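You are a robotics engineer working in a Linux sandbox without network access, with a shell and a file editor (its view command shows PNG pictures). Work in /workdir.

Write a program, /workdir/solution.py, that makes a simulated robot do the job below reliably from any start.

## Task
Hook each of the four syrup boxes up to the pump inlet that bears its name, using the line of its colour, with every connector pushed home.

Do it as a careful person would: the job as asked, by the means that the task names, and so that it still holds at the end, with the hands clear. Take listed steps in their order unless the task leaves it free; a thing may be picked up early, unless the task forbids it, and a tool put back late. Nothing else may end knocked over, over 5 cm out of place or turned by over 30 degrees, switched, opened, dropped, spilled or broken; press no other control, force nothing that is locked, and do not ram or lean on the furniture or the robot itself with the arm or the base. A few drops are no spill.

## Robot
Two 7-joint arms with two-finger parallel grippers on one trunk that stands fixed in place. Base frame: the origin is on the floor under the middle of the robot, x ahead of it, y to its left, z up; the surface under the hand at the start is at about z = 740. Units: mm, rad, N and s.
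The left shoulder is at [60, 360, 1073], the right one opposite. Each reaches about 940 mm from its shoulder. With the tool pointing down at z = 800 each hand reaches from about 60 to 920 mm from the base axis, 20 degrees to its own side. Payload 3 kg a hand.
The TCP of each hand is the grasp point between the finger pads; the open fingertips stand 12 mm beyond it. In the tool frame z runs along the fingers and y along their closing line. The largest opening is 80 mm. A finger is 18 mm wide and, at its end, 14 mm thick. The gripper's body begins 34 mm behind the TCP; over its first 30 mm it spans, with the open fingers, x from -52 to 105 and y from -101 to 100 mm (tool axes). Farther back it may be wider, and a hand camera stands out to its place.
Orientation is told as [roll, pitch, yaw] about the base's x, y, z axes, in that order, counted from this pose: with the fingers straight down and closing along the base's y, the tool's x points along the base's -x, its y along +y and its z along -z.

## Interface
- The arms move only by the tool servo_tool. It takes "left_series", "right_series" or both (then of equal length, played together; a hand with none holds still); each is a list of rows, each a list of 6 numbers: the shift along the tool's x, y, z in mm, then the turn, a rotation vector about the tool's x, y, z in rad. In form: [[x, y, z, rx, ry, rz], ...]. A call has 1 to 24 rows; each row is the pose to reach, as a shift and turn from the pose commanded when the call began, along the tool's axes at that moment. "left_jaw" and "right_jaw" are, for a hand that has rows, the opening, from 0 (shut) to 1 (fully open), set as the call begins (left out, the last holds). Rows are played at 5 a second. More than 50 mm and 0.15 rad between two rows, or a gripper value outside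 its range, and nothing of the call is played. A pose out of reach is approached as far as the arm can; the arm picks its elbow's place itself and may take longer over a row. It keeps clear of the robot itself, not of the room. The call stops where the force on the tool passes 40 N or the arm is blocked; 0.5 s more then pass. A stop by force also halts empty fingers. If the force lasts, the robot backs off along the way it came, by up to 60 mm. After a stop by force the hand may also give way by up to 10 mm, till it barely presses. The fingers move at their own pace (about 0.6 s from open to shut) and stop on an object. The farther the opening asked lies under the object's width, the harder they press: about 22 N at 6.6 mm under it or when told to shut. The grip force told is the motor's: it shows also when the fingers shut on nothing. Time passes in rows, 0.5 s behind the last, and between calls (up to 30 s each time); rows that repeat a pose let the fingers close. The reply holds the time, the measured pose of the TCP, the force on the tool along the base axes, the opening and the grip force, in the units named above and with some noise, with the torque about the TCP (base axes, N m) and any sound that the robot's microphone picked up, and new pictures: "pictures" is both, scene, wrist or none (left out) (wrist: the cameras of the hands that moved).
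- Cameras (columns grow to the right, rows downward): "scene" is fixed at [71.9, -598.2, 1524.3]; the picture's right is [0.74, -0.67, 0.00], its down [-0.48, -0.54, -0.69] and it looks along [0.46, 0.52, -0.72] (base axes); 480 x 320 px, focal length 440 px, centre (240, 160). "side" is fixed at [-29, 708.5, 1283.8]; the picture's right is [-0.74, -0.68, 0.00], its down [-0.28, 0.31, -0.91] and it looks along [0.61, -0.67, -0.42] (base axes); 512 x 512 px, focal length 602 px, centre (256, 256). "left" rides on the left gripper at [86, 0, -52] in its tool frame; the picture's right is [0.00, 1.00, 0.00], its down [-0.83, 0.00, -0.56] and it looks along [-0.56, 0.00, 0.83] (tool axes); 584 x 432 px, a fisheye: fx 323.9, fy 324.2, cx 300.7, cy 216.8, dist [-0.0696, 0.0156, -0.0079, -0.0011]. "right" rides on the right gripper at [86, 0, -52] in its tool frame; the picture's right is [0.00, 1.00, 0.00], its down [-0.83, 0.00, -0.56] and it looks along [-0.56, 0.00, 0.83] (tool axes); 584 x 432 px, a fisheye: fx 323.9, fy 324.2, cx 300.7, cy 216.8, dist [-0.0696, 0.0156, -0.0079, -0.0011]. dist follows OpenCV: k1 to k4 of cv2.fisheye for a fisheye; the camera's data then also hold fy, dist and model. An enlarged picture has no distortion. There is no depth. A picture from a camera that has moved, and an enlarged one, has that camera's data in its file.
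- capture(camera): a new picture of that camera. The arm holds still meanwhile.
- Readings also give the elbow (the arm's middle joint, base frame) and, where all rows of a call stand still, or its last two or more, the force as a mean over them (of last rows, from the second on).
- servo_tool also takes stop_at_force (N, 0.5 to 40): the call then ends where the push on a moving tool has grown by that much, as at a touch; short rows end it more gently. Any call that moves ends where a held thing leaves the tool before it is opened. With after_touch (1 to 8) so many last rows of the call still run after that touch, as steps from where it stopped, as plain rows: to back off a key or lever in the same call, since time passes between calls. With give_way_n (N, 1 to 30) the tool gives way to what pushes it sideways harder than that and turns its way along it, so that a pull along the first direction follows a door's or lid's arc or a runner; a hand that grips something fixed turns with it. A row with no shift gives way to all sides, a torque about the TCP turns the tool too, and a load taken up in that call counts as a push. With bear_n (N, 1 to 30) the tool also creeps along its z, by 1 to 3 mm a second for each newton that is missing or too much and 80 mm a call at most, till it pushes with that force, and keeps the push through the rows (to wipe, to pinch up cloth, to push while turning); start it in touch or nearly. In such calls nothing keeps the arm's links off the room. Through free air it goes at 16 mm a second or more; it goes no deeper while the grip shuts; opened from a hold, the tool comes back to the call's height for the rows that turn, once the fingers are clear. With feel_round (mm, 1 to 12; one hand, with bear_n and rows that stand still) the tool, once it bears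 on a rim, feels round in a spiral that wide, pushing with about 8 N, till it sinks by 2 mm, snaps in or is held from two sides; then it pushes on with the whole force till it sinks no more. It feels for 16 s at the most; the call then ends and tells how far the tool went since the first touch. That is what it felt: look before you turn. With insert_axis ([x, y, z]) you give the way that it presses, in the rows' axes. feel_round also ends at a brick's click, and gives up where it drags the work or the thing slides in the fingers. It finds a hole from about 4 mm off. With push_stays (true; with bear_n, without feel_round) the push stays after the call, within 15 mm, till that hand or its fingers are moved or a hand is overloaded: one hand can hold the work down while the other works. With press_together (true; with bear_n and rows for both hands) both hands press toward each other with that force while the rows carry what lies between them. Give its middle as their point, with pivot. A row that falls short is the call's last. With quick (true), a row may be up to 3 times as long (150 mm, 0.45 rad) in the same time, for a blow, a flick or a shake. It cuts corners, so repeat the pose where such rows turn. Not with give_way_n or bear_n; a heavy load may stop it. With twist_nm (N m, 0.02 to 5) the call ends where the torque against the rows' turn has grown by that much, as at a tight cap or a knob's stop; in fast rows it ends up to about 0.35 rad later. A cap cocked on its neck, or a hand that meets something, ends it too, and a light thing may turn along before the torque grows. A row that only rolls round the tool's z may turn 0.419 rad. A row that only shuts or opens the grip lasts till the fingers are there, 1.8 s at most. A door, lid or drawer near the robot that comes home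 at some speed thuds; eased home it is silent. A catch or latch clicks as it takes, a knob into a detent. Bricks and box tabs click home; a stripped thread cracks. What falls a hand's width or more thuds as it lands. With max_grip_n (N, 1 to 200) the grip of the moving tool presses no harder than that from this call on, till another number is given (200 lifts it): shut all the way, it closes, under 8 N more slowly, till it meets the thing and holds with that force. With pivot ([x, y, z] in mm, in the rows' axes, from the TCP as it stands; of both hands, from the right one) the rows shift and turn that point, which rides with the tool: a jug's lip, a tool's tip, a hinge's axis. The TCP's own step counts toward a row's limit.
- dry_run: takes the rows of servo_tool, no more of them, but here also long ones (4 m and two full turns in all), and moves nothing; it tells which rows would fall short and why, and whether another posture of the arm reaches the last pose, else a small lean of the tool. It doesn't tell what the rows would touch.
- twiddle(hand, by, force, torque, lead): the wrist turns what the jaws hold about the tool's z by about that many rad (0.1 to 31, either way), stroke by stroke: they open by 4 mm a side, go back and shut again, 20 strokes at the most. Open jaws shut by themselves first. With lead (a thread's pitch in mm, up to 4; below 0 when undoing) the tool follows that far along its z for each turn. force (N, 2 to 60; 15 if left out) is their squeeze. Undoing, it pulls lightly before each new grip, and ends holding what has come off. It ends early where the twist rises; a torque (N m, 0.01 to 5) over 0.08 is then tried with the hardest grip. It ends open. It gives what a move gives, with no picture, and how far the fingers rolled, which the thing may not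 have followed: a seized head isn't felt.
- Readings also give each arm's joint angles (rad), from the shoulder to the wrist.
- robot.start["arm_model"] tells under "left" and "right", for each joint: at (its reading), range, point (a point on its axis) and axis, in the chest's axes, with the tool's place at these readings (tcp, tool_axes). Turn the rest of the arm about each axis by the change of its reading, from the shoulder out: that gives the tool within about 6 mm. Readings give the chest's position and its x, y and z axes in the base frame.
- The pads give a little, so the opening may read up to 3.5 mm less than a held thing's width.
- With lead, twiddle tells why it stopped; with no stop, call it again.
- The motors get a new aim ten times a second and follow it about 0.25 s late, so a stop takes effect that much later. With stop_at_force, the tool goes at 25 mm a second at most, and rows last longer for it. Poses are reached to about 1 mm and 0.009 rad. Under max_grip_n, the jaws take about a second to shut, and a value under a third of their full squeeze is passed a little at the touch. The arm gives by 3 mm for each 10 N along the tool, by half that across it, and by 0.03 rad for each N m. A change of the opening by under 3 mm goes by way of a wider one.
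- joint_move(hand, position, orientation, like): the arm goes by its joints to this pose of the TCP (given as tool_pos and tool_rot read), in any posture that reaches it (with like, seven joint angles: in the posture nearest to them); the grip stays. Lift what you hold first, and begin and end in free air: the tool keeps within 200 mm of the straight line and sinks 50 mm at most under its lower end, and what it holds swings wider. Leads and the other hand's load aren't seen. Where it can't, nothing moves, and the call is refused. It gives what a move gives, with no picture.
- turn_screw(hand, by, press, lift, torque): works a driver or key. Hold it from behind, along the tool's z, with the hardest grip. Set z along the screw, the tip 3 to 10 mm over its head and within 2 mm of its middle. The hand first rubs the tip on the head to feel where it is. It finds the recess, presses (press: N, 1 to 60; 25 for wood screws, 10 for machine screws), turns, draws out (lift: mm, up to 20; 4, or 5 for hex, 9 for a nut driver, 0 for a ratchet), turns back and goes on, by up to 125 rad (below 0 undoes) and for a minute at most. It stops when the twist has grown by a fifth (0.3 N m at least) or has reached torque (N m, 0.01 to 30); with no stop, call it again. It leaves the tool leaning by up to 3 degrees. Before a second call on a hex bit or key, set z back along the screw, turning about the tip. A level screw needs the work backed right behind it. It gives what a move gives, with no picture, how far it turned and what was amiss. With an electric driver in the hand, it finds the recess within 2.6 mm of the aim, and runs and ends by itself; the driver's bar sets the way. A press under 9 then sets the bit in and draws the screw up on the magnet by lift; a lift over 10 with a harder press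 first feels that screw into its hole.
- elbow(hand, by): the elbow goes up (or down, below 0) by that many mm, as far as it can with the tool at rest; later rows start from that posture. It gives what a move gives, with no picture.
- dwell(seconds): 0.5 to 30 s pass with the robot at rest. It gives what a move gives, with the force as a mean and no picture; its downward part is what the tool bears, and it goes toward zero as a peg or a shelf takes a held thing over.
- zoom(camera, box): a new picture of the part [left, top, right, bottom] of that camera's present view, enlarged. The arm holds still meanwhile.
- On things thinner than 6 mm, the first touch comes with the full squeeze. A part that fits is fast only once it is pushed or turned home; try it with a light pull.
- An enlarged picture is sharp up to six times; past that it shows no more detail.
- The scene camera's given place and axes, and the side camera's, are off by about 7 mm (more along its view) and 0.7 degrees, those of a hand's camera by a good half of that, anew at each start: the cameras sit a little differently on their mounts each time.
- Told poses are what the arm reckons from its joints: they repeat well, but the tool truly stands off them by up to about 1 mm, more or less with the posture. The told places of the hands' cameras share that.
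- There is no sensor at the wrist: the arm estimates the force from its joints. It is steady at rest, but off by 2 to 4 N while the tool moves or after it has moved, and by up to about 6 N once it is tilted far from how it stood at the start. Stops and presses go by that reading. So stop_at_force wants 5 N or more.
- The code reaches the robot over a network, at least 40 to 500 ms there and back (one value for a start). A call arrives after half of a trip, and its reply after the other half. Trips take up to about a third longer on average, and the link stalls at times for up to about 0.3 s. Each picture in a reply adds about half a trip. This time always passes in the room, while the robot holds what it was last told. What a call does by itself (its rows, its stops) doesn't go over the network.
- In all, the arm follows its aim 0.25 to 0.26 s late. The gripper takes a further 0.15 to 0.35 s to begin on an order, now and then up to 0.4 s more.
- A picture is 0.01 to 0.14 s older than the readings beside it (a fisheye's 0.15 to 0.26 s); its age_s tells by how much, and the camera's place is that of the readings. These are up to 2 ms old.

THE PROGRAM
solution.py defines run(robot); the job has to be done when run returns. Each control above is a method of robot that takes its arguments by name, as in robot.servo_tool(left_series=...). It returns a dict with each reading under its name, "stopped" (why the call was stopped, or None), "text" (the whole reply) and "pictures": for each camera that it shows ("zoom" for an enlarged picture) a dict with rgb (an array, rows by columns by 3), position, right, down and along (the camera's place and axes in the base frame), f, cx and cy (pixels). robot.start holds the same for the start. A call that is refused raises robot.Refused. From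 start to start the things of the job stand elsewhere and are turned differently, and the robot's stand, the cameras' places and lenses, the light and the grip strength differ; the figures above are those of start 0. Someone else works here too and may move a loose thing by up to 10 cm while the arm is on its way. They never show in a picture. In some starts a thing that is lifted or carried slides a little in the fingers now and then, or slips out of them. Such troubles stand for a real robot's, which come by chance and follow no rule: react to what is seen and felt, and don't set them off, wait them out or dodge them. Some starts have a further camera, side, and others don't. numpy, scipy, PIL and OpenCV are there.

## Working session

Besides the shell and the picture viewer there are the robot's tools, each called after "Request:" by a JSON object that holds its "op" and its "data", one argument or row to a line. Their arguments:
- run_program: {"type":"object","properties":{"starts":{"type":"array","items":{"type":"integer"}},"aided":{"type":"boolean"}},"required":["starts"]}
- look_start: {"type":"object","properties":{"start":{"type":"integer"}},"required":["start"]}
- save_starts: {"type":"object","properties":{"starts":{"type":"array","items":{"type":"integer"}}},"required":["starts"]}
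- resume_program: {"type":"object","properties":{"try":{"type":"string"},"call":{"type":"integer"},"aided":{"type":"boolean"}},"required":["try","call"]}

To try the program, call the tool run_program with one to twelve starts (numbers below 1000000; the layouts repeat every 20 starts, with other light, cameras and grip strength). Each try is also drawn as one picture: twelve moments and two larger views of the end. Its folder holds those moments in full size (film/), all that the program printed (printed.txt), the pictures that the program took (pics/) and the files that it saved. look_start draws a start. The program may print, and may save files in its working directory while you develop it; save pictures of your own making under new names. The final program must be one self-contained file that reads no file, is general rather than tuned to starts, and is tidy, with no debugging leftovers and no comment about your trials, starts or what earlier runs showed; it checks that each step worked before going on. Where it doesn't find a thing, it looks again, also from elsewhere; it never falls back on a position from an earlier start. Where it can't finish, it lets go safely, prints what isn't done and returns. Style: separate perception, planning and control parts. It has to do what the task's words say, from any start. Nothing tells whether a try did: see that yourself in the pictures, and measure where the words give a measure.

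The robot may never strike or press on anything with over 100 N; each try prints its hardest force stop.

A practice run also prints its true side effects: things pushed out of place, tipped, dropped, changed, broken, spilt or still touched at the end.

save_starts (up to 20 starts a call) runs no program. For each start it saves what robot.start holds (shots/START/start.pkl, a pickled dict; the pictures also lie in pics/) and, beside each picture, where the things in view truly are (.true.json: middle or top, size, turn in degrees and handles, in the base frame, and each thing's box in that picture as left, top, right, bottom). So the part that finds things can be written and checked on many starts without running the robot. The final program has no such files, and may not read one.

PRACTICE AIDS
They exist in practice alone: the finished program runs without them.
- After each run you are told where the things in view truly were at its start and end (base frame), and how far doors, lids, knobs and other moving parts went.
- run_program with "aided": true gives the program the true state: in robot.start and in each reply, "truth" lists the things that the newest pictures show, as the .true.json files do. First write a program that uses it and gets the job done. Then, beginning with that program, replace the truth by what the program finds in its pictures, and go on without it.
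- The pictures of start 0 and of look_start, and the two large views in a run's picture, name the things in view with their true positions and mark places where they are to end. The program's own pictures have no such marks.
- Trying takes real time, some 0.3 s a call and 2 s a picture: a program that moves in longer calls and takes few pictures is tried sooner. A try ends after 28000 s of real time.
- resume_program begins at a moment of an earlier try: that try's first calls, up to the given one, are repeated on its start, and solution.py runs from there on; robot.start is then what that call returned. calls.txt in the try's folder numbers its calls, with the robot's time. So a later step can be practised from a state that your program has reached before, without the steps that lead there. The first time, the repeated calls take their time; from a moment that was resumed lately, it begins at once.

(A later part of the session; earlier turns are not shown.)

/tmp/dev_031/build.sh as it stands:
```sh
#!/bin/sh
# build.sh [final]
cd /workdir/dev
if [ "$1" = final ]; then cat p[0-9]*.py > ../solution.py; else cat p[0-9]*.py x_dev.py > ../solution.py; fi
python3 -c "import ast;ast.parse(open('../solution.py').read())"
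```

Request:
{"op": "resume_program", "data": {
  "try": "031_start157",
  "call": 88
}}

```text
start 157: the program ran to its end; ended at 1519 s after 576 calls; force stops 0; side effects: none; picture: runs/032_start157/film.png
truly, at the start (base frame, mm): orange syrup line middle [268.0, 107.0, 744.0]; orange connector middle [253.0, 402.0, 751.0], turned 3.0 degrees; orange connector middle [280.0, -188.0, 751.0], turned -177.0 degrees; red syrup line middle [338.0, -19.0, 744.0]; red connector middle [330.0, 276.0, 751.0], turned 1.0 degrees; red connector middle [342.0, -314.0, 751.0], turned -179.0 degrees; brown syrup line middle [376.0, 62.0, 744.0]; brown connector middle [366.0, 357.0, 751.0], turned 2.0 degrees; brown connector middle [382.0, -233.0, 751.0], turned -178.0 degrees; green syrup line middle [485.0, 143.0, 744.0]; green connector middle [483.0, 435.0, 751.0], turned -9.0 degrees; green connector middle [487.0, -151.0, 751.0], turned 180.0 degrees; lime syrup box middle [584.0, 293.0, 837.0], turned -102.0 degrees; cola syrup box middle [610.0, 475.0, 835.0], turned -76.0 degrees; orange syrup box middle [604.0, -126.0, 835.0], turned -89.0 degrees; tea syrup box middle [555.0, -275.0, 835.0], turned -91.0 degrees
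truly, at the end (base frame, mm): orange syrup line middle [384.0, 17.0, 768.0]; orange connector middle [520.0, 173.0, 790.0], turned -90.0 degrees; orange connector middle [504.0, -127.0, 790.0], turned -89.0 degrees; red syrup line middle [399.0, 235.0, 766.0]; red connector middle [513.0, 451.0, 790.0], turned 105.0 degrees; red connector middle [520.0, 113.0, 790.0], turned -90.0 degrees; brown syrup line middle [390.0, -49.0, 763.0]; brown connector middle [520.0, 53.0, 790.0], turned -90.0 degrees; brown connector middle [455.0, -273.0, 790.0], turned -92.0 degrees; green syrup line middle [397.0, 125.0, 759.0]; green connector middle [491.0, 311.0, 790.0], turned -103.0 degrees; green connector middle [520.0, -7.0, 790.0], turned -90.0 degrees; tea syrup box middle [555.0, -275.0, 835.0], turned -91.0 degrees; lime syrup box middle [589.0, 291.0, 835.0], turned -101.0 degrees; cola syrup box middle [610.0, 475.0, 835.0], turned -76.0 degrees; orange syrup box middle [604.0, -126.0, 835.0], turned -89.0 degrees
Trying again: the left hand fell short.
latched 8
```

```bash
cd /workdir/dev; grep "choose\|SETBACK\|gap\|find_box" ../runs/032_start157/trace.txt | cut -c1-140; echo; grep -m1 "choose" -A24 ../runs/032_start157/trace.txt | cut -c1-190; echo; grep -m1 "SETBACK" -B8 ../runs/032_start157/trace.txt | cut -c1-200; grep "STOP" ../runs/032_start157/trace.txt | grep -v "bear_n\|13.0" | cut -c1-150
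```

```text
  5 choose  -> [left Shift left box:green at 508 430 y63 grasp y-70 l33 cost 313 goal 402 447 f-7 l33]
 12 shift SETBACK the left hand fell short
 24 choose  -> [left Drag left box:green at 508 429 y63 grasp y-26 l-0 cost 67 goal 318 183 f37 l-0]
 46 choose  -> [left Shift left pump:green at 326 -160 y-114 grasp y90 l-0 cost 69 goal 326 -144 f-25 l-0]
 73 choose  -> [left Shift left pump:green at 329 -151 y-111 grasp y90 l10 cost 72 goal 342 -182 f-16 l10]
 99 choose  -> [right Plug right pump:green at 355 -187 y-90 grasp y0 l23 cost 0 roll 0 easy 1 tube -2]
135 choose  -> [left Shift left pump:orange at 252 401 y93 grasp y-90 l-30 cost 108 goal 277 337 f-1 l-30]
160 choose  -> [right Plug right pump:orange at 271 339 y93 grasp y0 l23 cost 56 roll 25 easy 1 tube 26]
198 choose  -> [left Plug left pump:brown at 364 355 y93 grasp y0 l23 cost 5 roll 5 easy 1 tube 17]
235 choose  -> [right Plug right pump:red at 344 -327 y-87 grasp y0 l27 cost 6 roll 0 easy 1 tube 2]
269 choose  -> [right Plug right box:orange at 286 -248 y-81 grasp y0 l31 cost 28 roll -20 easy 1 tube 34]
308 choose  -> [left Shift left box:brown at 383 -202 y-87 grasp y90 l10 cost 45 goal 316 -201 f-10 l10]
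335 choose  -> [left Plug left box:brown at 321 -204 y-99 grasp y0 l23 cost 13 roll 0 easy 1 tube 12]
369 choose  -> [left Shift left box:red at 310 239 y90 grasp y-90 l-20 cost 11 goal 332 239 f-3 l-20]
393 choose  -> [left Shift left box:red at 329 238 y78 grasp y-90 l-10 cost 26 goal 316 206 f-10 l-10]
416 choose  -> [left Shift left box:red at 314 206 y60 grasp y-90 l-10 cost 40 goal 348 156 f-42 l-10]
439 choose  -> [left Plug left box:red at 347 157 y30 grasp y0 l19 cost 149 roll -35 easy 0 tube 3]
476 choose  -> [right Shift right box:green at 446 272 y75 grasp y-90 l20 cost 140 goal 344 352 f1 l20]
503 choose  -> [right Plug right box:green at 349 347 y96 grasp y0 l23 cost 16 roll 0 easy 1 tube 9]
544 gap pump:red -> 0.57
547 gap pump:orange -> 0.47
550 gap box:green -> 0.78
553 gap box:red -> 0.48
558 gap box:brown -> 0.54
561 gap box:orange -> 0.59
564 gap pump:green -> 0.55
567 gap pump:brown -> 0.63

  5 choose  -> [left Shift left box:green at 508 430 y63 grasp y-70 l33 cost 313 goal 402 447 f-7 l33]
  6   servo l t204 n11 {'left_jaw': 1.0} p [576.9 422.  986.7] r [-0.2 15.  -6.9] F [ 1.6 -0.2 -0.3] w 80.0  
  7   zoom {'camera': 'left', 'box': [222, 24, 385, 187]} 
  7 find_again  -> Connector(green P(509.3 431.4 751.0 y64.3 p0.0 r0))
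  8   dry left every row is in reach
  9   servo l t207 n8 {'left_jaw': 0.56} p [499.7 431.9 986. ] r [  0.3 -33.   -6.2] F [-2.  -0.5 -1.3] w 45.0  
 10   servo l t214 n7 {'stop_at_force': 15.0} p [499.5 432.6 845.2] r [ -0.2 -33.1  -5.5] F [-1.8 -2.5 -3. ] w 45.0  
 11   zoom {'camera': 'left', 'box': [204, 15, 410, 221]} 
 11 hover  -> P(509.3 431.6 751.0 y64.1 p0.0 r0)
 12   servo l t217 n2 {'stop_at_force': 12.0, 'left_jaw': 0.56} p [500.2 433.2 813.7] r [  0.1 -32.7  -5.7] F [-0.4 -0.7 -0.2] w 45.0  
 12 shift SETBACK the left hand fell short
 13   dry left every row is in reach
 14   servo l t224 n5 {'stop_at_force': 12.0} p [500.5 433.4 984.9] r [ -0.4 -32.4  -5.6] F [-0.7  0.1 -2.4] w 45.0  
 15   dry left every row is in reach
 16   servo l t228 n2 {'stop_at_force': 12.0} p [ 499.9  433.5 1044.5] r [ -0.1 -32.8  -5.8] F [-1.8 -1.1 -1.5] w 45.0  
 17   joint l t230 n0 {'hand': 'left'} p [ 337.   383.  1126.1] r [0.3 7.9 0.1] F [ 1.5  1.1 -1.2] w 45.0  
 18   servo l t232 n4 {'left_jaw': 1.0} p [ 335.9  383.  1127.4] r [-0.2  7.9  0. ] F [ 1.4  0.1 -1.5] w 80.0  
 19   capture {'camera': 'left'} 
 20   capture {'camera': 'right'} 
 20 scene  -> Scene(green 321 -108 y-114; green 508 429 y63; brown 383 -233 y-87; brown 365 355 y90; red 330 272 y93; red 344 -316 y-87; orange 252 401 y93; orange 280 -187 y-87)
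 21   joint l t247 n0 {'hand': 'left'} p [ 416.2  620.3 1137.9] r [-0.1  0.2  0. ] F [ 1.1  0.3 -1.7] w 80.0  
 22   servo l t248 n4 {'left_jaw': 1.0} p [ 416.2  619.4 1138. ] r [ 0.1 -0.4  0. ] F [ 2.1 -0.9 -1.6] w 80.0  
 23   dry right right hand would fall short: row 1, 2 (row 1: the arm is stretched; short by 98.0 mm and 0.017 rad; another posture of the arm reaches the last pose)
 24   dry left every row is in reach
 24 choose  -> [left Drag left box:green at 508 429 y63 grasp y-26 l-0 cost 67 goal 318 183 f37 l-0]

  7   zoom {'camera': 'left', 'box': [222, 24, 385, 187]} 
  7 find_again  -> Connector(green P(509.3 431.4 751.0 y64.3 p0.0 r0))
  8   dry left every row is in reach
  9   servo l t207 n8 {'left_jaw': 0.56} p [499.7 431.9 986. ] r [  0.3 -33.   -6.2] F [-2.  -0.5 -1.3] w 45.0  
 10   servo l t214 n7 {'stop_at_force': 15.0} p [499.5 432.6 845.2] r [ -0.2 -33.1  -5.5] F [-1.8 -2.5 -3. ] w 45.0  
 11   zoom {'camera': 'left', 'box': [204, 15, 410, 221]} 
 11 hover  -> P(509.3 431.6 751.0 y64.1 p0.0 r0)
 12   servo l t217 n2 {'stop_at_force': 12.0, 'left_jaw': 0.56} p [500.2 433.2 813.7] r [  0.1 -32.7  -5.7] F [-0.4 -0.7 -0.2] w 45.0  
 12 shift SETBACK the left hand fell short
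 87   servo l t392 n7 {'stop_at_force': 7.0} p [ 342.3 -181.8  773.5] r [  0.2 -10.2 -16.3] F [1.4 1.2 1.6] w 31.2  STOP stopped in row 7 (left hand):
113   servo r t443 n6 {'stop_at_force': 8.0} p [ 354.  -157.5  760. ] r [ -0.1 -23.  -91.6] F [ 2.2 -1.2  5.2] w 15.0  STOP stopped in row 6 (right ha
121   servo r t471 n19 {'stop_at_force': 14.0} p [485.7  -6.9 795.7] r [ -0.4 -22.3   0.5] F [ 0.9 -1.9  1.1] w 8.7 HEARD snap STOP stopped in row 19 
148   servo l t528 n7 {'stop_at_force': 7.0} p [277.7 336.9 770.7] r [-0.2 29.7 -1. ] F [ 1.3  1.2 -0.5] w 31.2  STOP stopped in row 6 (left hand): th
182   servo r t625 n3 {'stop_at_force': 8.0} p [488.8 168.  798.5] r [ 27.  -20.2  -9.3] F [ 1.8 -1.3  1.4] w 14.8  STOP stopped in row 2 (right hand)
291   servo r t898 n14 {'stop_at_force': 14.0} p [ 470.7 -125.1  795.1] r [-23.4 -28.5  11.7] F [2.8 0.5 1.1] w 9.1  STOP stopped in row 9 (right hand
292   servo r t902 n17 {'stop_at_force': 18.0} p [ 472.7 -124.9  795. ] r [-23.6 -28.3  11.7] F [-0.4 -0.9  2.1] w 9.1 HEARD snap STOP stopped in row 
383   servo l t1109 n7 {'stop_at_force': 7.0} p [331.6 238.7 770.2] r [ 0.1 20.2 -2.9] F [ 0.1 -0.1  0.2] w 31.2  STOP stopped in row 7 (left hand): t
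462   servo l t1294 n2 {'stop_at_force': 8.0} p [482.6 447.3 794.5] r [-36.3 -15.2  24.5] F [-3.6 -2.4 -2. ] w 15.2  STOP stopped in row 2 (left hand)
528   servo r t1440 n2 {'stop_at_force': 8.0} p [461.7 314.6 795. ] r [ -0.2 -22.5 -10.5] F [ 0.3 -1.3 -0.3] w 16.0  STOP stopped in row 2 (right hand
```

```bash
cd /workdir/dev; ./build.sh final; python3 lint.py | head -3; cat p1_base.py p2_view.py p3_rings.py
```

```text
unused []
long [] trailing []
blank lines 1 before line 16 # ======================================
"""Hooks four syrup boxes up to the pump inlets of their colour with the lines that lie on the table."""
from collections import Counter, namedtuple
from contextlib import contextmanager, suppress
from dataclasses import dataclass, replace
from functools import cache, cached_property
from itertools import product

import cv2
import numpy as np
from scipy.ndimage import binary_fill_holes
from scipy.optimize import least_squares
from scipy.sparse.csgraph import dijkstra
from scipy.spatial.distance import cdist
from scipy.spatial.transform import Rotation

# ======================================================================================
# Shapes and frames (mm)
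# ======================================================================================

SYRUPS = {"green": "lime", "brown": "tea", "red": "cola", "orange": "orange"}
COLOURS = tuple(SYRUPS)
Port = namedtuple("Port", "kind colour")
PORTS = [Port(kind, colour) for kind in ("pump", "box") for colour in COLOURS]
BOXES = [port for port in PORTS if port.kind == "box"]
HANDS = ("left", "right")
SIDE = {"left": 1.0, "right": -1.0}
UP = np.array([0.0, 0.0, 1.0])

TABLE_Z = 740.0
PORT_Z = TABLE_Z + 50.0
RING_OUTER = 20.0
BOX_WIDTH, BOX_DEPTH, BOX_HEIGHT = 110.0, 170.0, 190.0
PUMP_WIDTH, PUMP_DEPTH, PUMP_HEIGHT = 250.0, 120.0, 132.0
TABLE_BEFORE_PUMP, TABLE_BESIDE_PUMP = 335.0, 585.0

# A connector's frame has its origin in the middle of the body and its x along the spigot.
BODY_HALF = np.array([15.8, 11.0, 11.0])
BODY_CORE, BODY_ROUNDING = np.array([10.5, 5.55, 6.2]), 5.3
SPIGOT_END, SPIGOT_RADIUS = 30.0, 4.5
SPIGOT_LENGTH = SPIGOT_END - BODY_HALF[0]
COLLAR_END, COLLAR_RADIUS = -28.0, 5.75
TUBE_RADIUS, LINE_LENGTH = 3.5, 590.0

TOOL_DOWN = np.diag([-1.0, 1.0, -1.0])
CAMERA_IN_TOOL = np.array([86.0, 0.0, -52.0])
SHOULDERS = {hand: np.array([60.0, 360.0 * SIDE[hand], 1073.0]) for hand in HANDS}
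UPPER_ARM, FOREARM, FOREARM_KINK, WRIST_OFFSET, WRIST_LENGTH = 326.6, 392.8, 0.21, 88.0, 207.0


def unit(v):
    return v / np.linalg.norm(v, axis=-1, keepdims=True)


def turn(vector):
    return Rotation.from_rotvec(vector).as_matrix()


def turn_of(matrix):
    return Rotation.from_matrix(matrix).as_rotvec()


def heading(yaw):
    yaw = np.asarray(yaw, float)
    return np.stack([np.cos(yaw), np.sin(yaw), np.zeros_like(yaw)], -1)


def wrap(angle):
    return (angle + np.pi) % (2 * np.pi) - np.pi


@dataclass
class Pose:
    p: np.ndarray
    R: np.ndarray

    def __matmul__(self, other):
        return Pose(self.p + self.R @ other.p, self.R @ other.R)

    def inverse(self):
        return Pose(-self.R.T @ self.p, self.R.T)

    def to_world(self, points):
        return np.asarray(points, float) @ self.R.T + self.p

    def to_local(self, points):
        return (np.asarray(points, float) - self.p) @ self.R

    def shifted(self, by):
        return Pose(self.p + by, self.R)

    def along(self, distance):
        return self.shifted(distance * self.R[:, 0])

    def towards(self, other, share):
        return Pose(self.p + share * (other.p - self.p), self.R @ turn(share * turn_of(self.R.T @ other.R)))

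    @property
    def yaw(self):
        return float(np.arctan2(self.R[1, 0], self.R[0, 0]))

    @property
    def pitch(self):
        return float(np.arcsin(np.clip(self.R[2, 0], -1.0, 1.0)))


def level_pose(p, yaw):
    return Pose(np.array(p, float), turn(yaw * UP))


def tilted_pose(p, yaw, pitch, roll=0.0):
    return Pose(np.array(p, float), turn(yaw * UP) @ turn([0.0, -pitch, 0.0]) @ turn([roll, 0.0, 0.0]))


def at_height(pose, z):
    return pose.shifted((z - pose.p[2]) * UP)


def apart(one, other):
    """The distance between two poses as seen from above."""
    return float(np.linalg.norm((one.p - other.p)[:2]))


def tool_axes(yaw, lean):
    """Fingers down, then leaned so that they point `lean` ahead along the heading `yaw`."""
    return turn(yaw * UP) @ turn([0.0, -lean, 0.0]) @ TOOL_DOWN


def grid_of(*axes):
    return np.stack(np.meshgrid(*axes, indexing="ij"), -1)


def seat(port_pose, roll=0.0):
    """The pose of a connector that is home in a port."""
    return port_pose @ tilted_pose([-BODY_HALF[0], 0.0, 0.0], 0.0, 0.0, roll)


# ======================================================================================
# Perception
# ======================================================================================


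class View:
    """A picture of a hand camera, with the camera's mounting error taken out."""

    def __init__(self, picture, tool, mount=np.zeros(6), white=None, opening=80.0):
        self.picture, self.tool, self.white, self.opening = picture, tool, white, opening
        self.rgb = np.asarray(picture["rgb"], np.float32)
        self.focal = np.array([picture["f"], picture.get("fy", picture["f"])], float)
        self.centre = np.array([picture["cx"], picture["cy"]], float) - 0.5
        self.dist = np.asarray(picture["dist"], float) if picture.get("model") == "fisheye" else None
        told = np.array([picture["right"], picture["down"], picture["along"]], float).T
        u, _, vt = np.linalg.svd(told)
        self.told = Pose(np.asarray(picture["position"], float), u @ vt)
        self.camera = self.mounted(mount)

    def mounted(self, mount):
        return Pose(self.told.p + self.tool.R @ mount[:3], turn(self.tool.R @ mount[3:]) @ self.told.R)

    @cached_property
    def smoothed(self):
        return cv2.GaussianBlur(self.rgb, (0, 0), 1.2)

    def project(self, points):
        local = self.camera.to_local(points)
        if self.dist is None:
            return self.centre + self.focal * local[..., :2] / np.maximum(local[..., 2:], 1e-3)
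        off_axis = np.hypot(local[..., 0], local[..., 1]) + 1e-9
        angle = np.minimum(np.arctan2(off_axis, local[..., 2]), 1.45)
        bent = angle * np.polyval(np.r_[self.dist[::-1], 1.0], angle * angle)
        return self.centre + self.focal * local[..., :2] * (bent / off_axis)[..., None]

    def shows(self, pixels, border=2):
        height, width = self.rgb.shape[:2]
        u, v = pixels[..., 0], pixels[..., 1]
        inside = (u >= border) & (u < width - border) & (v >= border) & (v < height - border)
        if self.dist is not None:
            inside &= np.linalg.norm((pixels - self.centre) / self.focal, axis=-1) < 0.95
        return inside

    def sample(self, pixels, image=None):
        image = self.rgb if image is None else image
        flat = np.asarray(pixels, np.float32).reshape(-1, 2)
        count = len(flat)
        flat = np.pad(flat, ((0, -count % 1024), (0, 0))).reshape(-1, 1024, 2)
        values = cv2.remap(image, flat, None, cv2.INTER_LINEAR, borderMode=cv2.BORDER_REPLICATE)
        return values.reshape((-1,) + image.shape[2:])[:count].reshape(pixels.shape[:-1] + image.shape[2:])

    def mm_per_pixel(self, point):
        return float(np.linalg.norm(point - self.camera.p) / self.focal[0])

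    def at_height(self, points, z):
        """The points at height z on the lines of sight through the given points."""
        rays = points - self.camera.p
        return self.camera.p + rays * ((z - self.camera.p[2]) / rays[..., 2])[..., None]

    def past_hand(self, points):
        """False for the points that the camera's own hand hides."""
        eye = self.tool.to_local(self.camera.p)
        ray = self.tool.to_local(points) - eye
        ahead = np.maximum(-ray[..., 0], 1e-6)
        z = eye[2] + ray[..., 2] * (eye[0] - 10.0) / ahead
        y = np.abs(eye[1] + ray[..., 1] * eye[0] / ahead) - self.opening / 2
        return (z > 14.0) | ((z > -28.0) & ((y < -6.0) | (y > 28.0 - 0.5 * z)))


def table_colour(view):
    points = grid_of(np.arange(350.0, 470, 5), np.arange(-250.0, 250, 5) + view.camera.p[1], TABLE_Z).reshape(-1, 3)
    return np.median(view.sample(view.project(points)), 0)


def log_colour(rgb):
    return np.log(np.asarray(rgb, np.float32) + 6.0)


def chroma(rgb, white):
    """Colours without their brightness, taken against the colour of the table."""
    tint = log_colour(rgb) - log_colour(white)
    return tint - tint.mean(-1, keepdims=True)


def hue_purity_depth(rgb, white):
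    """Hue in degrees, purity and depth of colours, taken against the colour of the table."""
    tint = log_colour(rgb) - log_colour(white)
    depth = -tint.min(-1)
    hue = np.degrees(np.arctan2(tint[..., 1] - tint[..., 2], tint[..., 0] - tint[..., 1]))
    return hue, np.ptp(tint, axis=-1) / np.maximum(depth, 0.15), depth


def step_along(profiles, offsets):
    """Place and height of the steepest rise of each profile."""
    slope = np.diff(profiles, axis=1)
    middles = (offsets[1:] + offsets[:-1]) / 2
    width = max(2, len(middles) // 6)
    summed = cv2.GaussianBlur(slope.astype(np.float32), (0, 1), width / 2, borderType=cv2.BORDER_CONSTANT)
    place = np.argmax(summed, axis=1).astype(float)
    index = np.arange(len(middles))
    for _ in range(3):
        weight = np.maximum(slope, 0) * np.clip(1.5 * width + 1 - np.abs(index - place[:, None]), 0, 1)
        place = (weight @ index + 1e-6 * place) / (weight.sum(1) + 1e-6)
    return np.interp(place, index, middles), weight.sum(1)


# ---- Ports ---------------------------------------------------------------------------


@dataclass
class Ring:
    """The coloured ring round a port; the pose's x points into the port."""
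    pose: Pose
    rgb: np.ndarray
    backing: np.ndarray
    support: float
    hollow: bool

    def port(self, white):
        """The port that has such a ring: boxes are of brown card, the pump is grey."""
        hue, purity, _ = hue_purity_depth(self.rgb, white)
        if purity < 0.2:
            return None
        colour = "green" if hue > 100 else "red" if hue < 30 else "orange" if purity > 0.63 else "brown"
        tint = log_colour(self.backing) - log_colour(white)
        return Port("box" if tint[0] - tint[2] > 0.35 else "pump", colour)


def circle(radius, angles):
    return np.stack(np.broadcast_arrays(0.0, radius * np.cos(angles), radius * np.sin(angles)), -1)


def ring_candidates(view, xs, ys, most=14):
    """Places at port height where the picture shows an even ring on an even, unlike backing."""
    grid = grid_of(xs, ys, PORT_Z)[:, :, 0]
    pixels = view.project(grid)
    usable = view.shows(pixels, 8) & view.past_hand(grid) & (grid[..., 0] > view.camera.p[0] + 60)
    if not usable.any():
        return []
    image = cv2.GaussianBlur(log_colour(view.rgb), (0, 0), 0.7)
    points, pixels = grid[usable], pixels[usable]
    upward = view.project(points + UP) - pixels
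    angles = np.arange(10) * np.pi / 5
    pattern = np.r_[circle(14.5, angles), circle(24.5, angles), circle(7.0, angles[::2]), circle(0.0, angles[:1])]
    best, best_yaw = np.zeros(usable.shape, np.float32), np.zeros(usable.shape)
    for yaw in np.radians([-30, -15, 0, 15, 30]):
        across = view.project(points + heading(yaw + np.pi / 2)) - pixels
        spots = pixels[:, None] + pattern[None, :, 1:2] * across[:, None] + pattern[None, :, 2:3] * upward[:, None]
        values = view.sample(spots, image)
        ring, backing, middle = values[:, :10], values[:, 10:20], values[:, 20:]
        contrast = np.linalg.norm(ring.mean(1) - backing.mean(1), axis=-1)
        hollow = np.linalg.norm(middle - ring.mean(1, keepdims=True), axis=-1).mean(1)
        spread = np.sqrt(ring.var(1).sum(-1)) + np.sqrt(backing.var(1).sum(-1))
        score = np.zeros(usable.shape, np.float32)
        score[usable] = np.minimum(contrast, 2.0 * hollow) / (spread + 0.06)
        best_yaw[score > best] = yaw
        best = np.maximum(best, score)
    peaks = np.argwhere((best == cv2.dilate(best, np.ones((11, 11)))) & (best > 0.7))
    peaks = sorted(map(tuple, peaks), key=lambda at: -best[at])[:most]
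    return [level_pose(grid[at], best_yaw[at]) for at in peaks]


def ring_edges(view, pose, reach):
    """Points of the ring's outer edge near where `pose` has it, and the ring's two colours."""
    angles = np.arange(48) * np.pi / 24
    offsets = np.linspace(-reach, reach, 25)
    points = pose.to_world(circle(RING_OUTER + offsets[None, :], angles[:, None]))
    pixels = view.project(points)
    seen = view.shows(pixels).all(1) & view.past_hand(points[:, 12])
    if seen.sum() < 16:
        return None
    inner = view.sample(view.project(pose.to_world(circle(14.5, angles[seen]))))
    outer = view.sample(view.project(pose.to_world(circle(25.0, angles[seen]))))
    backing = np.median(outer, 0)
    odd = np.linalg.norm(outer - backing, axis=1)
    rgb = np.median(inner[odd <= np.percentile(odd, 65)], 0)
    change = backing - rgb
    size = change @ change + 1e-6
    values = view.sample(pixels[seen]) - rgb
    profiles = values @ change / size
    place, height = step_along(profiles, offsets)
    foreign = np.linalg.norm(values - np.clip(profiles, -0.3, 1.3)[..., None] * change, axis=-1).max(1)
    good = (height > 0.45) & (height < 1.8) & (foreign < 0.45 * np.sqrt(size) + 6)
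    return pose.to_world(circle(RING_OUTER + place[good], angles[seen][good])), rgb, backing


def fit_ring(view, guess, height_sigma=0.3, yaw_sigma=0.5, reach=5.0):
    """The ring near `guess`, fitted to its outer edge, or None where there is none."""
    eye = view.camera.p
    pixel = view.mm_per_pixel(guess.p)
    noise = 0.1 + 0.3 * pixel
    start = np.r_[guess.p, guess.yaw, 0.0]
    sigma = np.array([30.0, 30.0, height_sigma, yaw_sigma, 0.03 + 0.3 * pixel])
    x = start.copy()
    for width in (reach, max(3.0, 3 * pixel), max(1.5, 2.5 * pixel)):
        found = ring_edges(view, level_pose(x[:3], x[3]), width)
        if found is None or len(found[0]) < 14:
            return None
        rays = found[0] - eye

        def misfit(x):
            normal = heading(x[3])
            hits = eye + rays * ((x[:3] - eye) @ normal / (rays @ normal))[:, None]
            return np.r_[(np.linalg.norm(hits - x[:3], axis=1) - RING_OUTER - x[4]) / noise, (x - start) / sigma]

        x = least_squares(misfit, x, loss="soft_l1", x_scale=[1, 1, 1, 0.05, 1], max_nfev=20).x
    support = np.sum(np.abs(misfit(x)[:len(rays)]) < 2.0) / 48
    pose = level_pose(x[:3], x[3])
    middle = view.sample(view.project(pose.to_world(circle(np.array([[3.0], [7.2]]), np.arange(12) * np.pi / 6))))
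    hollow = np.median(np.linalg.norm(middle - found[1], axis=-1), axis=1).max()
    contrast = np.linalg.norm(found[2] - found[1])
    if support < 0.3 or contrast < 8 or abs(wrap(x[3])) > 1.2:
        return None
    return Ring(pose, found[1], found[2], support, hollow > 0.3 * contrast)


def find_rings(view, near=None, radius=130.0):
    """All rings in the picture, or those within `radius` of a point."""
    if near is None:
        xs, ys = np.arange(340.0, 860.0, 3.0), np.arange(-660.0, 660.0, 3.0)
    else:
        xs, ys = (np.arange(c - radius, c + radius, 3.0) for c in near[:2])
    rings = []
    for guess in ring_candidates(view, xs, ys):
        ring = fit_ring(view, guess)
        if ring and ring.hollow and ring.support > 0.65:
            if all(np.linalg.norm(ring.pose.p - other.pose.p) > 25 for other in rings):
                rings.append(ring)
    return rings


Sighting = namedtuple("Sighting", "view port pose")


def sight_ports(view, near=None):
    named = [(ring.port(view.white), ring.pose) for ring in find_rings(view, near)]
    return [Sighting(view, port, pose) for port, pose in named if port]


def agreeing(sightings, port, within=20.0):
    """The largest group of sightings that have the port in one place; the latest such group."""
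    seen = [s for s in reversed(sightings) if s.port == port]
    groups = [[s for s in seen if np.linalg.norm(s.pose.p - one.pose.p) < within] for one in seen]
    return max(groups, key=len, default=[])


def between_fingers(views):
    """The point midway between the open fingers' dark pads, in the frame of the camera that took the pictures."""
    view, brightest = views[0], np.max([view.rgb.mean(-1) for view in views], 0)
    step, heights = 0.2, np.arange(-20.0, 45.0, 0.5)
    outward = grid_of(-9.0, np.arange(22.0, 58.0, step), heights)[0]
    greys = view.sample(view.project(view.tool.to_world([outward * [1, -1, 1], outward])), brightest)
    shade = np.maximum.accumulate(np.clip((np.percentile(greys, 3) + 45.0 - greys) / 25.0, 0, 1), axis=1)
    edges, on_pads = step * (1 - shade).sum(1), shade[:, -1].min(0) > 0.95
    middle = [-9.0, np.median((edges[1] - edges[0])[on_pads]) / 2, np.median(heights[on_pads])]
    return view.camera.to_local(view.tool.to_world(middle))


def fit_mount(views, sightings):
    """The shift and turn of a camera on its hand with which it sees each port in one place, and the fingers alike."""
    groups = [group for group in (agreeing(sightings, port) for port in PORTS) if len(group) > 1]
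    middle = between_fingers(views)

    def misfit(x):
        places = x[6:].reshape(-1, 3)
        aside = views[0].tool.to_local(views[0].mounted(x[:6]).to_world(middle))[1:2]
        parts = [x[:3] / 4.0, x[3:6] / 0.008, (places[:, 2] - PORT_Z) / 0.5, np.tile(aside / 0.15, 8)]
        for group, place in zip(groups, places):
            for view, _, pose in group:
                local = view.mounted(x[:6]).to_local(place)
                parts.append((local - unit(view.camera.to_local(pose.p)) * np.linalg.norm(local)) / 0.2)
        return np.concatenate(parts)

    start = np.r_[np.zeros(6), np.ravel([group[0].pose.p for group in groups])]
    scale = np.r_[np.ones(3), np.full(3, 0.003), np.ones(3 * len(groups))]
    return least_squares(misfit, start, loss="soft_l1", x_scale=scale).x[:6]


def remounted(sighting, mount):
    old = sighting.view
    view = View(old.picture, old.tool, mount, old.white)
    place = view.at_height(view.camera.to_world(old.camera.to_local(sighting.pose.p)), PORT_Z)
    return Sighting(view, sighting.port, Pose(place, sighting.pose.R))


def median_pose(poses):
    return level_pose(np.median([pose.p for pose in poses], 0), np.median([pose.yaw for pose in poses]))


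def crossing_point(sightings):
    """The point that is nearest to all the lines of sight."""
    eyes = np.array([s.view.camera.p for s in sightings])
    rays = unit(np.array([s.pose.p for s in sightings]) - eyes)
    across = np.eye(3) - rays[:, :, None] * rays[:, None, :]
    return np.linalg.solve(across.sum(0), np.einsum("nij,nj->i", across, eyes))


def propped_boxes(groups):
    """The boxes whose ports are higher than the pump's: they stand on a tube."""
    heights = {port: crossing_point(group)[2] for port, group in groups.items() if len(group) > 1}
    level = np.median(list(heights.values()))
    return [port for port, height in heights.items() if port.kind == "box" and height > level + 2.3]


Block = namedtuple("Block", "name face width depth height")


def blocks_of(ports):
    """The boxes and the pump, from the poses of their ports."""
    blocks = [Block(port, pose, BOX_WIDTH, BOX_DEPTH, BOX_HEIGHT) for port, pose in ports.items() if port.kind == "box"]
    inlets = [pose for port, pose in ports.items() if port.kind == "pump"]
    middle = level_pose(np.mean([pose.p for pose in inlets], 0), np.median([pose.yaw for pose in inlets]))
    return blocks + [Block("pump", middle, PUMP_WIDTH, PUMP_DEPTH, PUMP_HEIGHT)]


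def corners_of(block, margin=0.0):
    half, foot = block.width / 2 + margin, TABLE_Z - block.face.p[2]
    local = product((-margin, block.depth + margin), (-half, half), (foot, foot + block.height + margin))
    return block.face.to_world(list(local))
```

```bash
cd /workdir/dev; cat p4_lines.py
```

```text
# ---- Lines ---------------------------------------------------------------------------

LYING_Z = TABLE_Z + BODY_HALF[2]
LEAST_SCORE = 1.1


@dataclass(eq=False)
class Connector:
    colour: str
    pose: Pose


def line_colours(rgb, white):
    """For each pixel the index of the line's colour that it shows, or -1."""
    hue, purity, depth = hue_purity_depth(rgb, white)
    warm = (hue > -45) & (hue < 100)
    kinds = {"green": (hue >= 100) & (purity > 0.3), "brown": warm & (purity > 0.16) & (purity <= 0.62),
             "red": (hue > -45) & (hue < 30) & (purity > 0.62), "orange": warm & (hue >= 30) & (purity > 0.62)}
    return np.select([kinds[colour] & (depth > 0.25) for colour in COLOURS], range(len(COLOURS)), -1)


class TopView:
    """The table as a picture shows it, laid out at one pixel a millimetre."""

    def __init__(self, view, xs, ys, blocks):
        self.view = view
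        self.points = grid_of(xs, ys, LYING_Z)[:, :, 0]
        self.origin = self.points[0, 0, :2]
        pixels = view.project(self.points)
        hidden = np.zeros(pixels.shape[:2], np.uint8)
        for block in blocks:
            shadow = self.cells(view.at_height(corners_of(block, 3.0), LYING_Z))
            cv2.fillConvexPoly(hidden, cv2.convexHull(shadow[:, ::-1].astype(np.int32)), 1)
        seen = view.shows(pixels) & view.past_hand(self.points) & (hidden == 0)
        rgb = cv2.GaussianBlur(view.sample(pixels), (0, 0), 0.7)
        coarse = np.where(seen[..., None], rgb, view.white)[::4, ::4].astype(np.uint8)
        ground = cv2.resize(cv2.medianBlur(coarse, 17), rgb.shape[1::-1])
        self.colours = np.where(seen, line_colours(rgb, ground), -1)

    def cells(self, points):
        return np.rint(points[..., :2] - self.origin).astype(int)

    def read(self, image, points):
        cells = np.clip(self.cells(points), 0, np.array(image.shape) - 1)
        return image[cells[..., 0], cells[..., 1]]

    def tube_points(self, colour):
        mask = (self.colours == COLOURS.index(colour)).astype(np.uint8)
        return self.points[cv2.morphologyEx(mask, cv2.MORPH_OPEN, np.ones((4, 4))) > 0]

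    def connectors(self, colour):
        """Rough poses of what looks like a connector of this colour, each with a score."""
        mask = (self.colours == COLOURS.index(colour)).astype(np.uint8)
        glare = binary_fill_holes(mask) & (cv2.morphologyEx(mask, cv2.MORPH_CLOSE, np.ones((17, 17))) > 0)
        mask = (glare | (mask > 0)).astype(np.float32)
        filled = cv2.GaussianBlur(mask, (0, 0), 7.0)
        peaks = np.argwhere((filled == cv2.dilate(filled, np.ones((31, 31)))) & (filled > 0.55))
        body = grid_of(np.arange(-14.0, 15, 4), np.arange(-9.0, 10, 3), 0.0)
        flanks = grid_of(np.arange(-12.0, 13, 4), [-18.0, 18.0], 0.0)
        tail = grid_of(np.arange(-46.0, -32, 2), [-1.0, 1.0], 0.0)
        collar = grid_of([-26.0, -24.0], [-2.0, 2.0], 0.0)
        found = []
        for peak in peaks[np.argsort(-filled[tuple(peaks.T)])[:8]]:
            poses = [level_pose(self.points[tuple(peak)], yaw) for yaw in np.radians(np.arange(0, 360, 3))]
            shares = [[self.read(mask, pose.to_world(part)).mean() for part in (body, flanks, tail, collar)]
                      for pose in poses]
            scores = np.array(shares) @ [1.5, -1.0, 1.0, -0.5]
            scores = (2 * scores + np.roll(scores, 1) + np.roll(scores, -1)) / 4
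            found.append((scores.max(), Connector(colour, poses[int(np.argmax(scores))])))
        return found


def outline_of(view, pose):
    """Points of the body's sharp core whose rounding makes its outline, and their outward ways in the picture."""
    core = np.array(list(product((-1, 1), repeat=3))) * BODY_CORE
    pixels = view.project(pose.to_world(core))
    hull = cv2.convexHull(pixels.astype(np.float32), returnPoints=False)[:, 0]
    edges = pixels[np.roll(hull, -1)] - pixels[hull]
    outward = unit(edges[:, ::-1] * [1, -1])
    outward *= np.sign(np.sum(outward * (pixels[hull] - pixels.mean(0))))
    scale = view.mm_per_pixel(pose.p)
    points, normals = [], []
    for i, j, edge, normal, before in zip(hull, np.roll(hull, -1), edges, outward, np.roll(outward, 1, 0)):
        corner = np.linspace(0.0, 1.0, 2 + int(np.linalg.norm(normal - before) * BODY_ROUNDING))[1:-1]
        side = np.linspace(0.0, 1.0, 2 + int(np.linalg.norm(edge) * scale / 1.2))
        points += [core[i]] * len(corner) + [core[i] + share * (core[j] - core[i]) for share in side]
        normals += [unit(before + share * (normal - before)) for share in corner] + [normal] * len(side)
    points, normals = np.array(points), np.array(normals)
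    rim = outline_pixels(view, pose, points, normals)
    keep = view.shows(rim, 6)
    spigot, collar = (BODY_HALF[0], SPIGOT_END, SPIGOT_RADIUS), (-BODY_HALF[0], COLLAR_END - 12, COLLAR_RADIUS)
    for start, end, radius in (spigot, collar):
        axis = view.project(pose.to_world(np.outer(np.linspace(start, end, 12), [1, 0, 0])))
        keep &= np.linalg.norm(rim[:, None] - axis, axis=-1).min(1) * scale > radius + 1.0
    return points[keep], normals[keep]


def outline_pixels(view, pose, points, normals):
    world = pose.to_world(points)
    return view.project(world) + normals * BODY_ROUNDING * view.focal[0] / view.camera.to_local(world)[:, 2:]


def body_pixels(view, pose):
    points = grid_of(np.arange(-13.0, 14, 2), np.arange(-9.0, 10, 2), 4.0).reshape(-1, 3)
    return view.sample(view.project(pose.to_world(points)))


def outline_edges(view, pose, reach):
    """Where the body's colour ends near the outline that `pose` gives it, and how many points were tried."""
    points, normals = outline_of(view, pose)
    rim = outline_pixels(view, pose, points, normals)
    offsets = np.linspace(-reach, reach, 25) / view.mm_per_pixel(pose.p)
    if len(points) < 20:
        return points[:0], normals[:0], rim[:0], 20
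    inside = chroma(body_pixels(view, pose), view.white)
    own = unit(np.linalg.norm(inside, axis=1) @ inside + 1e-9)
    colours = chroma(view.sample(rim[:, None] + offsets[:, None] * normals[:, None], view.smoothed), view.white)
    alike = colours @ own
    unlike = np.linalg.norm(colours - alike[..., None] * own, axis=-1)
    plain = 0.5 * max(np.median(alike.max(1)), 0.3)
    place, height = step_along(-np.clip((alike - 2.0 * np.maximum(unlike - 0.15, 0)) / plain, 0, 1), offsets)
    good = height > 0.4
    return points[good], normals[good], (rim + place[:, None] * normals)[good], len(points)


def fit_body(views, guess, sigma):
    """The pose of a connector's body from its outline in enlarged pictures, and the share of that which fits.

    `sigma` tells how far the height, the pitch and the roll may be from those of the guess. The first
    of two pictures may be off sideways by a little.
    """
    def posed(x, view=None):
        return tilted_pose(x[:3] + np.r_[x[6:], 0.0] * (view is views[0] and len(views) > 1), *x[3:6])

    def gaps(x):
        return np.concatenate([np.sum((outline_pixels(view, posed(x, view), points, normals) - edge) * normals, 1)
                               * view.mm_per_pixel(x[:3]) for view, (points, normals, edge, _) in zip(views, matches)])

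    def misfit(x):
        gap = gaps(x)
        damped = np.sign(gap) * np.sqrt(np.log1p((gap / scale) ** 2)) * scale
        return np.r_[damped / 0.5, (x - start) / np.r_[20.0, 20.0, sigma[0], 0.5, sigma[1:], 0.6, 0.6]]

    x = start = np.r_[guess.p, guess.yaw, guess.pitch, np.arctan2(guess.R[2, 1], guess.R[2, 2]), 0.0, 0.0]
    for reach in (6.0, 4.0, 2.5, 1.5):
        matches, scale = [outline_edges(view, posed(x, view), reach) for view in views], 0.3 * reach
        x = least_squares(misfit, x, x_scale=[1, 1, 1, 0.05, 0.05, 0.05, 1, 1], max_nfev=15).x
    return posed(x), np.sum(np.abs(gaps(x)) < 0.6) / sum(match[-1] for match in matches)


def resting_height(pose):
    """The height at which a body so turned touches the table."""
    return TABLE_Z + BODY_ROUNDING + np.abs(pose.R[2]) @ (BODY_HALF - BODY_ROUNDING)


def shows_colour(view, pose, colour):
    return np.mean(line_colours(body_pixels(view, pose), view.white) == COLOURS.index(colour)) > 0.3


def shows_ring(view, pose, colour):
    rgb = view.sample(view.project(pose.to_world(circle(14.5, np.arange(24) * np.pi / 12))))
    return np.mean(line_colours(rgb, view.white) == COLOURS.index(colour)) > 0.5


def find_again(view, connector, blocks):
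    """The connector in a picture from nearly above it, or None where it isn't about where it was."""
    xs, ys = (centre + np.arange(-80.0, 81.0) for centre in connector.pose.p[:2])
    found = [(score, guess) for score, guess in TopView(view, xs, ys, blocks).connectors(connector.colour)
             if score > LEAST_SCORE and apart(guess.pose, connector.pose) < 25.0]
    if not found:
        return None
    guess = max(found, key=lambda entry: entry[0])[1]
    pose, support = fit_body([view], guess.pose, (0.02, 0.001, 0.3))
    return Connector(guess.colour, level_pose(pose.p, pose.yaw)) if support > 0.4 else None


def exact_pose(above, close, rough):
    """How a connector lies, from a picture from above and a slanting one; it may be propped up on a tube."""
    best, most = rough, 0.45
    for rise, roll in product((0.0, 5.0, 12.0, 20.0), (0.0, 0.5, -0.5)):
        if most < 0.8:
            guess = tilted_pose(above.at_height(rough.p, LYING_Z + rise), rough.yaw, 0.0, roll)
            pose, support = fit_body([above, close], guess, (5.0, 0.15, 0.3))
            if support > most and pose.p[2] > resting_height(pose) - 3.5:
                best, most = pose, support + 0.03
    if best is not rough and best.p[2] < LYING_Z + 2.5:
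        flat, support = fit_body([above, close], level_pose([*best.p[:2], LYING_Z], best.yaw), (0.02, 0.001, 0.001))
        if support > most - 0.25:
            return flat
    return at_height(best, max(best.p[2], resting_height(best)))


def face_depth(view, face):
    """By how much a port's face is deeper than supposed: from above, its ring shows on both sides of the connector."""
    depths, asides = np.arange(-4.0, 4.1, 0.2), np.outer([-1, 1], [14.5, 16.0, 17.5, 22.5, 24.0, 25.5]).ravel()
    colours = log_colour(view.sample(view.project(face.to_world(grid_of(depths, asides, 0.0)))))
    ring, backing = np.moveaxis(colours.reshape(-1, 2, 2, 3, 3).mean(3), 2, 0)
    contrast = cv2.GaussianBlur(np.linalg.norm(ring - backing, axis=-1), (1, 0), 0, sigmaY=3.0)
    return depths[np.argmax(contrast.min(1))]


def gap_to_seat(view, port, face, roll):
    """How far a port's connector stands out from its seat in a picture from above, or None where that doesn't show."""
    guesses = [seat(face, roll + twist).along(-out) for out in (1.0, 7.0) for twist in (-0.3, 0.0, 0.3)]
    pose, support = max((fit_body([view], guess, (0.3, 0.02, 0.3)) for guess in guesses), key=lambda fit: fit[1])
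    deep, aside, _ = seat(face).to_local(pose.p)
    if support > 0.4 and abs(aside) < 6.0 and shows_colour(view, pose, port.colour):
        return face_depth(view, face.shifted(aside * face.R[:, 1])) - deep
    return None


def tube_heights(view, points, seats):
    """Puts points of a tube where they are on their lines of sight: it hangs from its plugged ends."""
    levels = np.arange(PORT_Z, TABLE_Z + TUBE_RADIUS, -4.2)
    placed = view.at_height(points, levels[-1])
    collars = np.reshape([pose.along(COLLAR_END).p[:2] for pose in seats], (-1, 1, 2))
    for z in levels[-2::-1]:
        trial = view.at_height(points, z)
        distance = np.linalg.norm(trial[:, :2] - collars, axis=-1).min(0, initial=np.inf)
        raised = hanging_height(distance) >= z - 2.1
        placed[raised] = trial[raised]
    return placed


def hanging_height(distance):
    """Height of a tube at this distance from its plugged end."""
    share = np.clip(distance / 150.0, 0.0, 1.0)
    return PORT_Z - (PORT_Z - TABLE_Z - TUBE_RADIUS) * share * share * (3 - 2 * share)


@dataclass
class Scene:
    ports: dict
    plugged: set
    propped: list
    loose: list
    tubes: dict
    area: np.ndarray
```

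```bash
cd /workdir; cp solution.py /tmp/final_a.py; md5sum solution.py; grep -n "truth\|pickle\|open(" solution.py; tail -4 solution.py
```

```text
6cd486dbaa2ffbd6c2a05952a68035db  solution.py


def run(robot):
    Job(robot).run()
```

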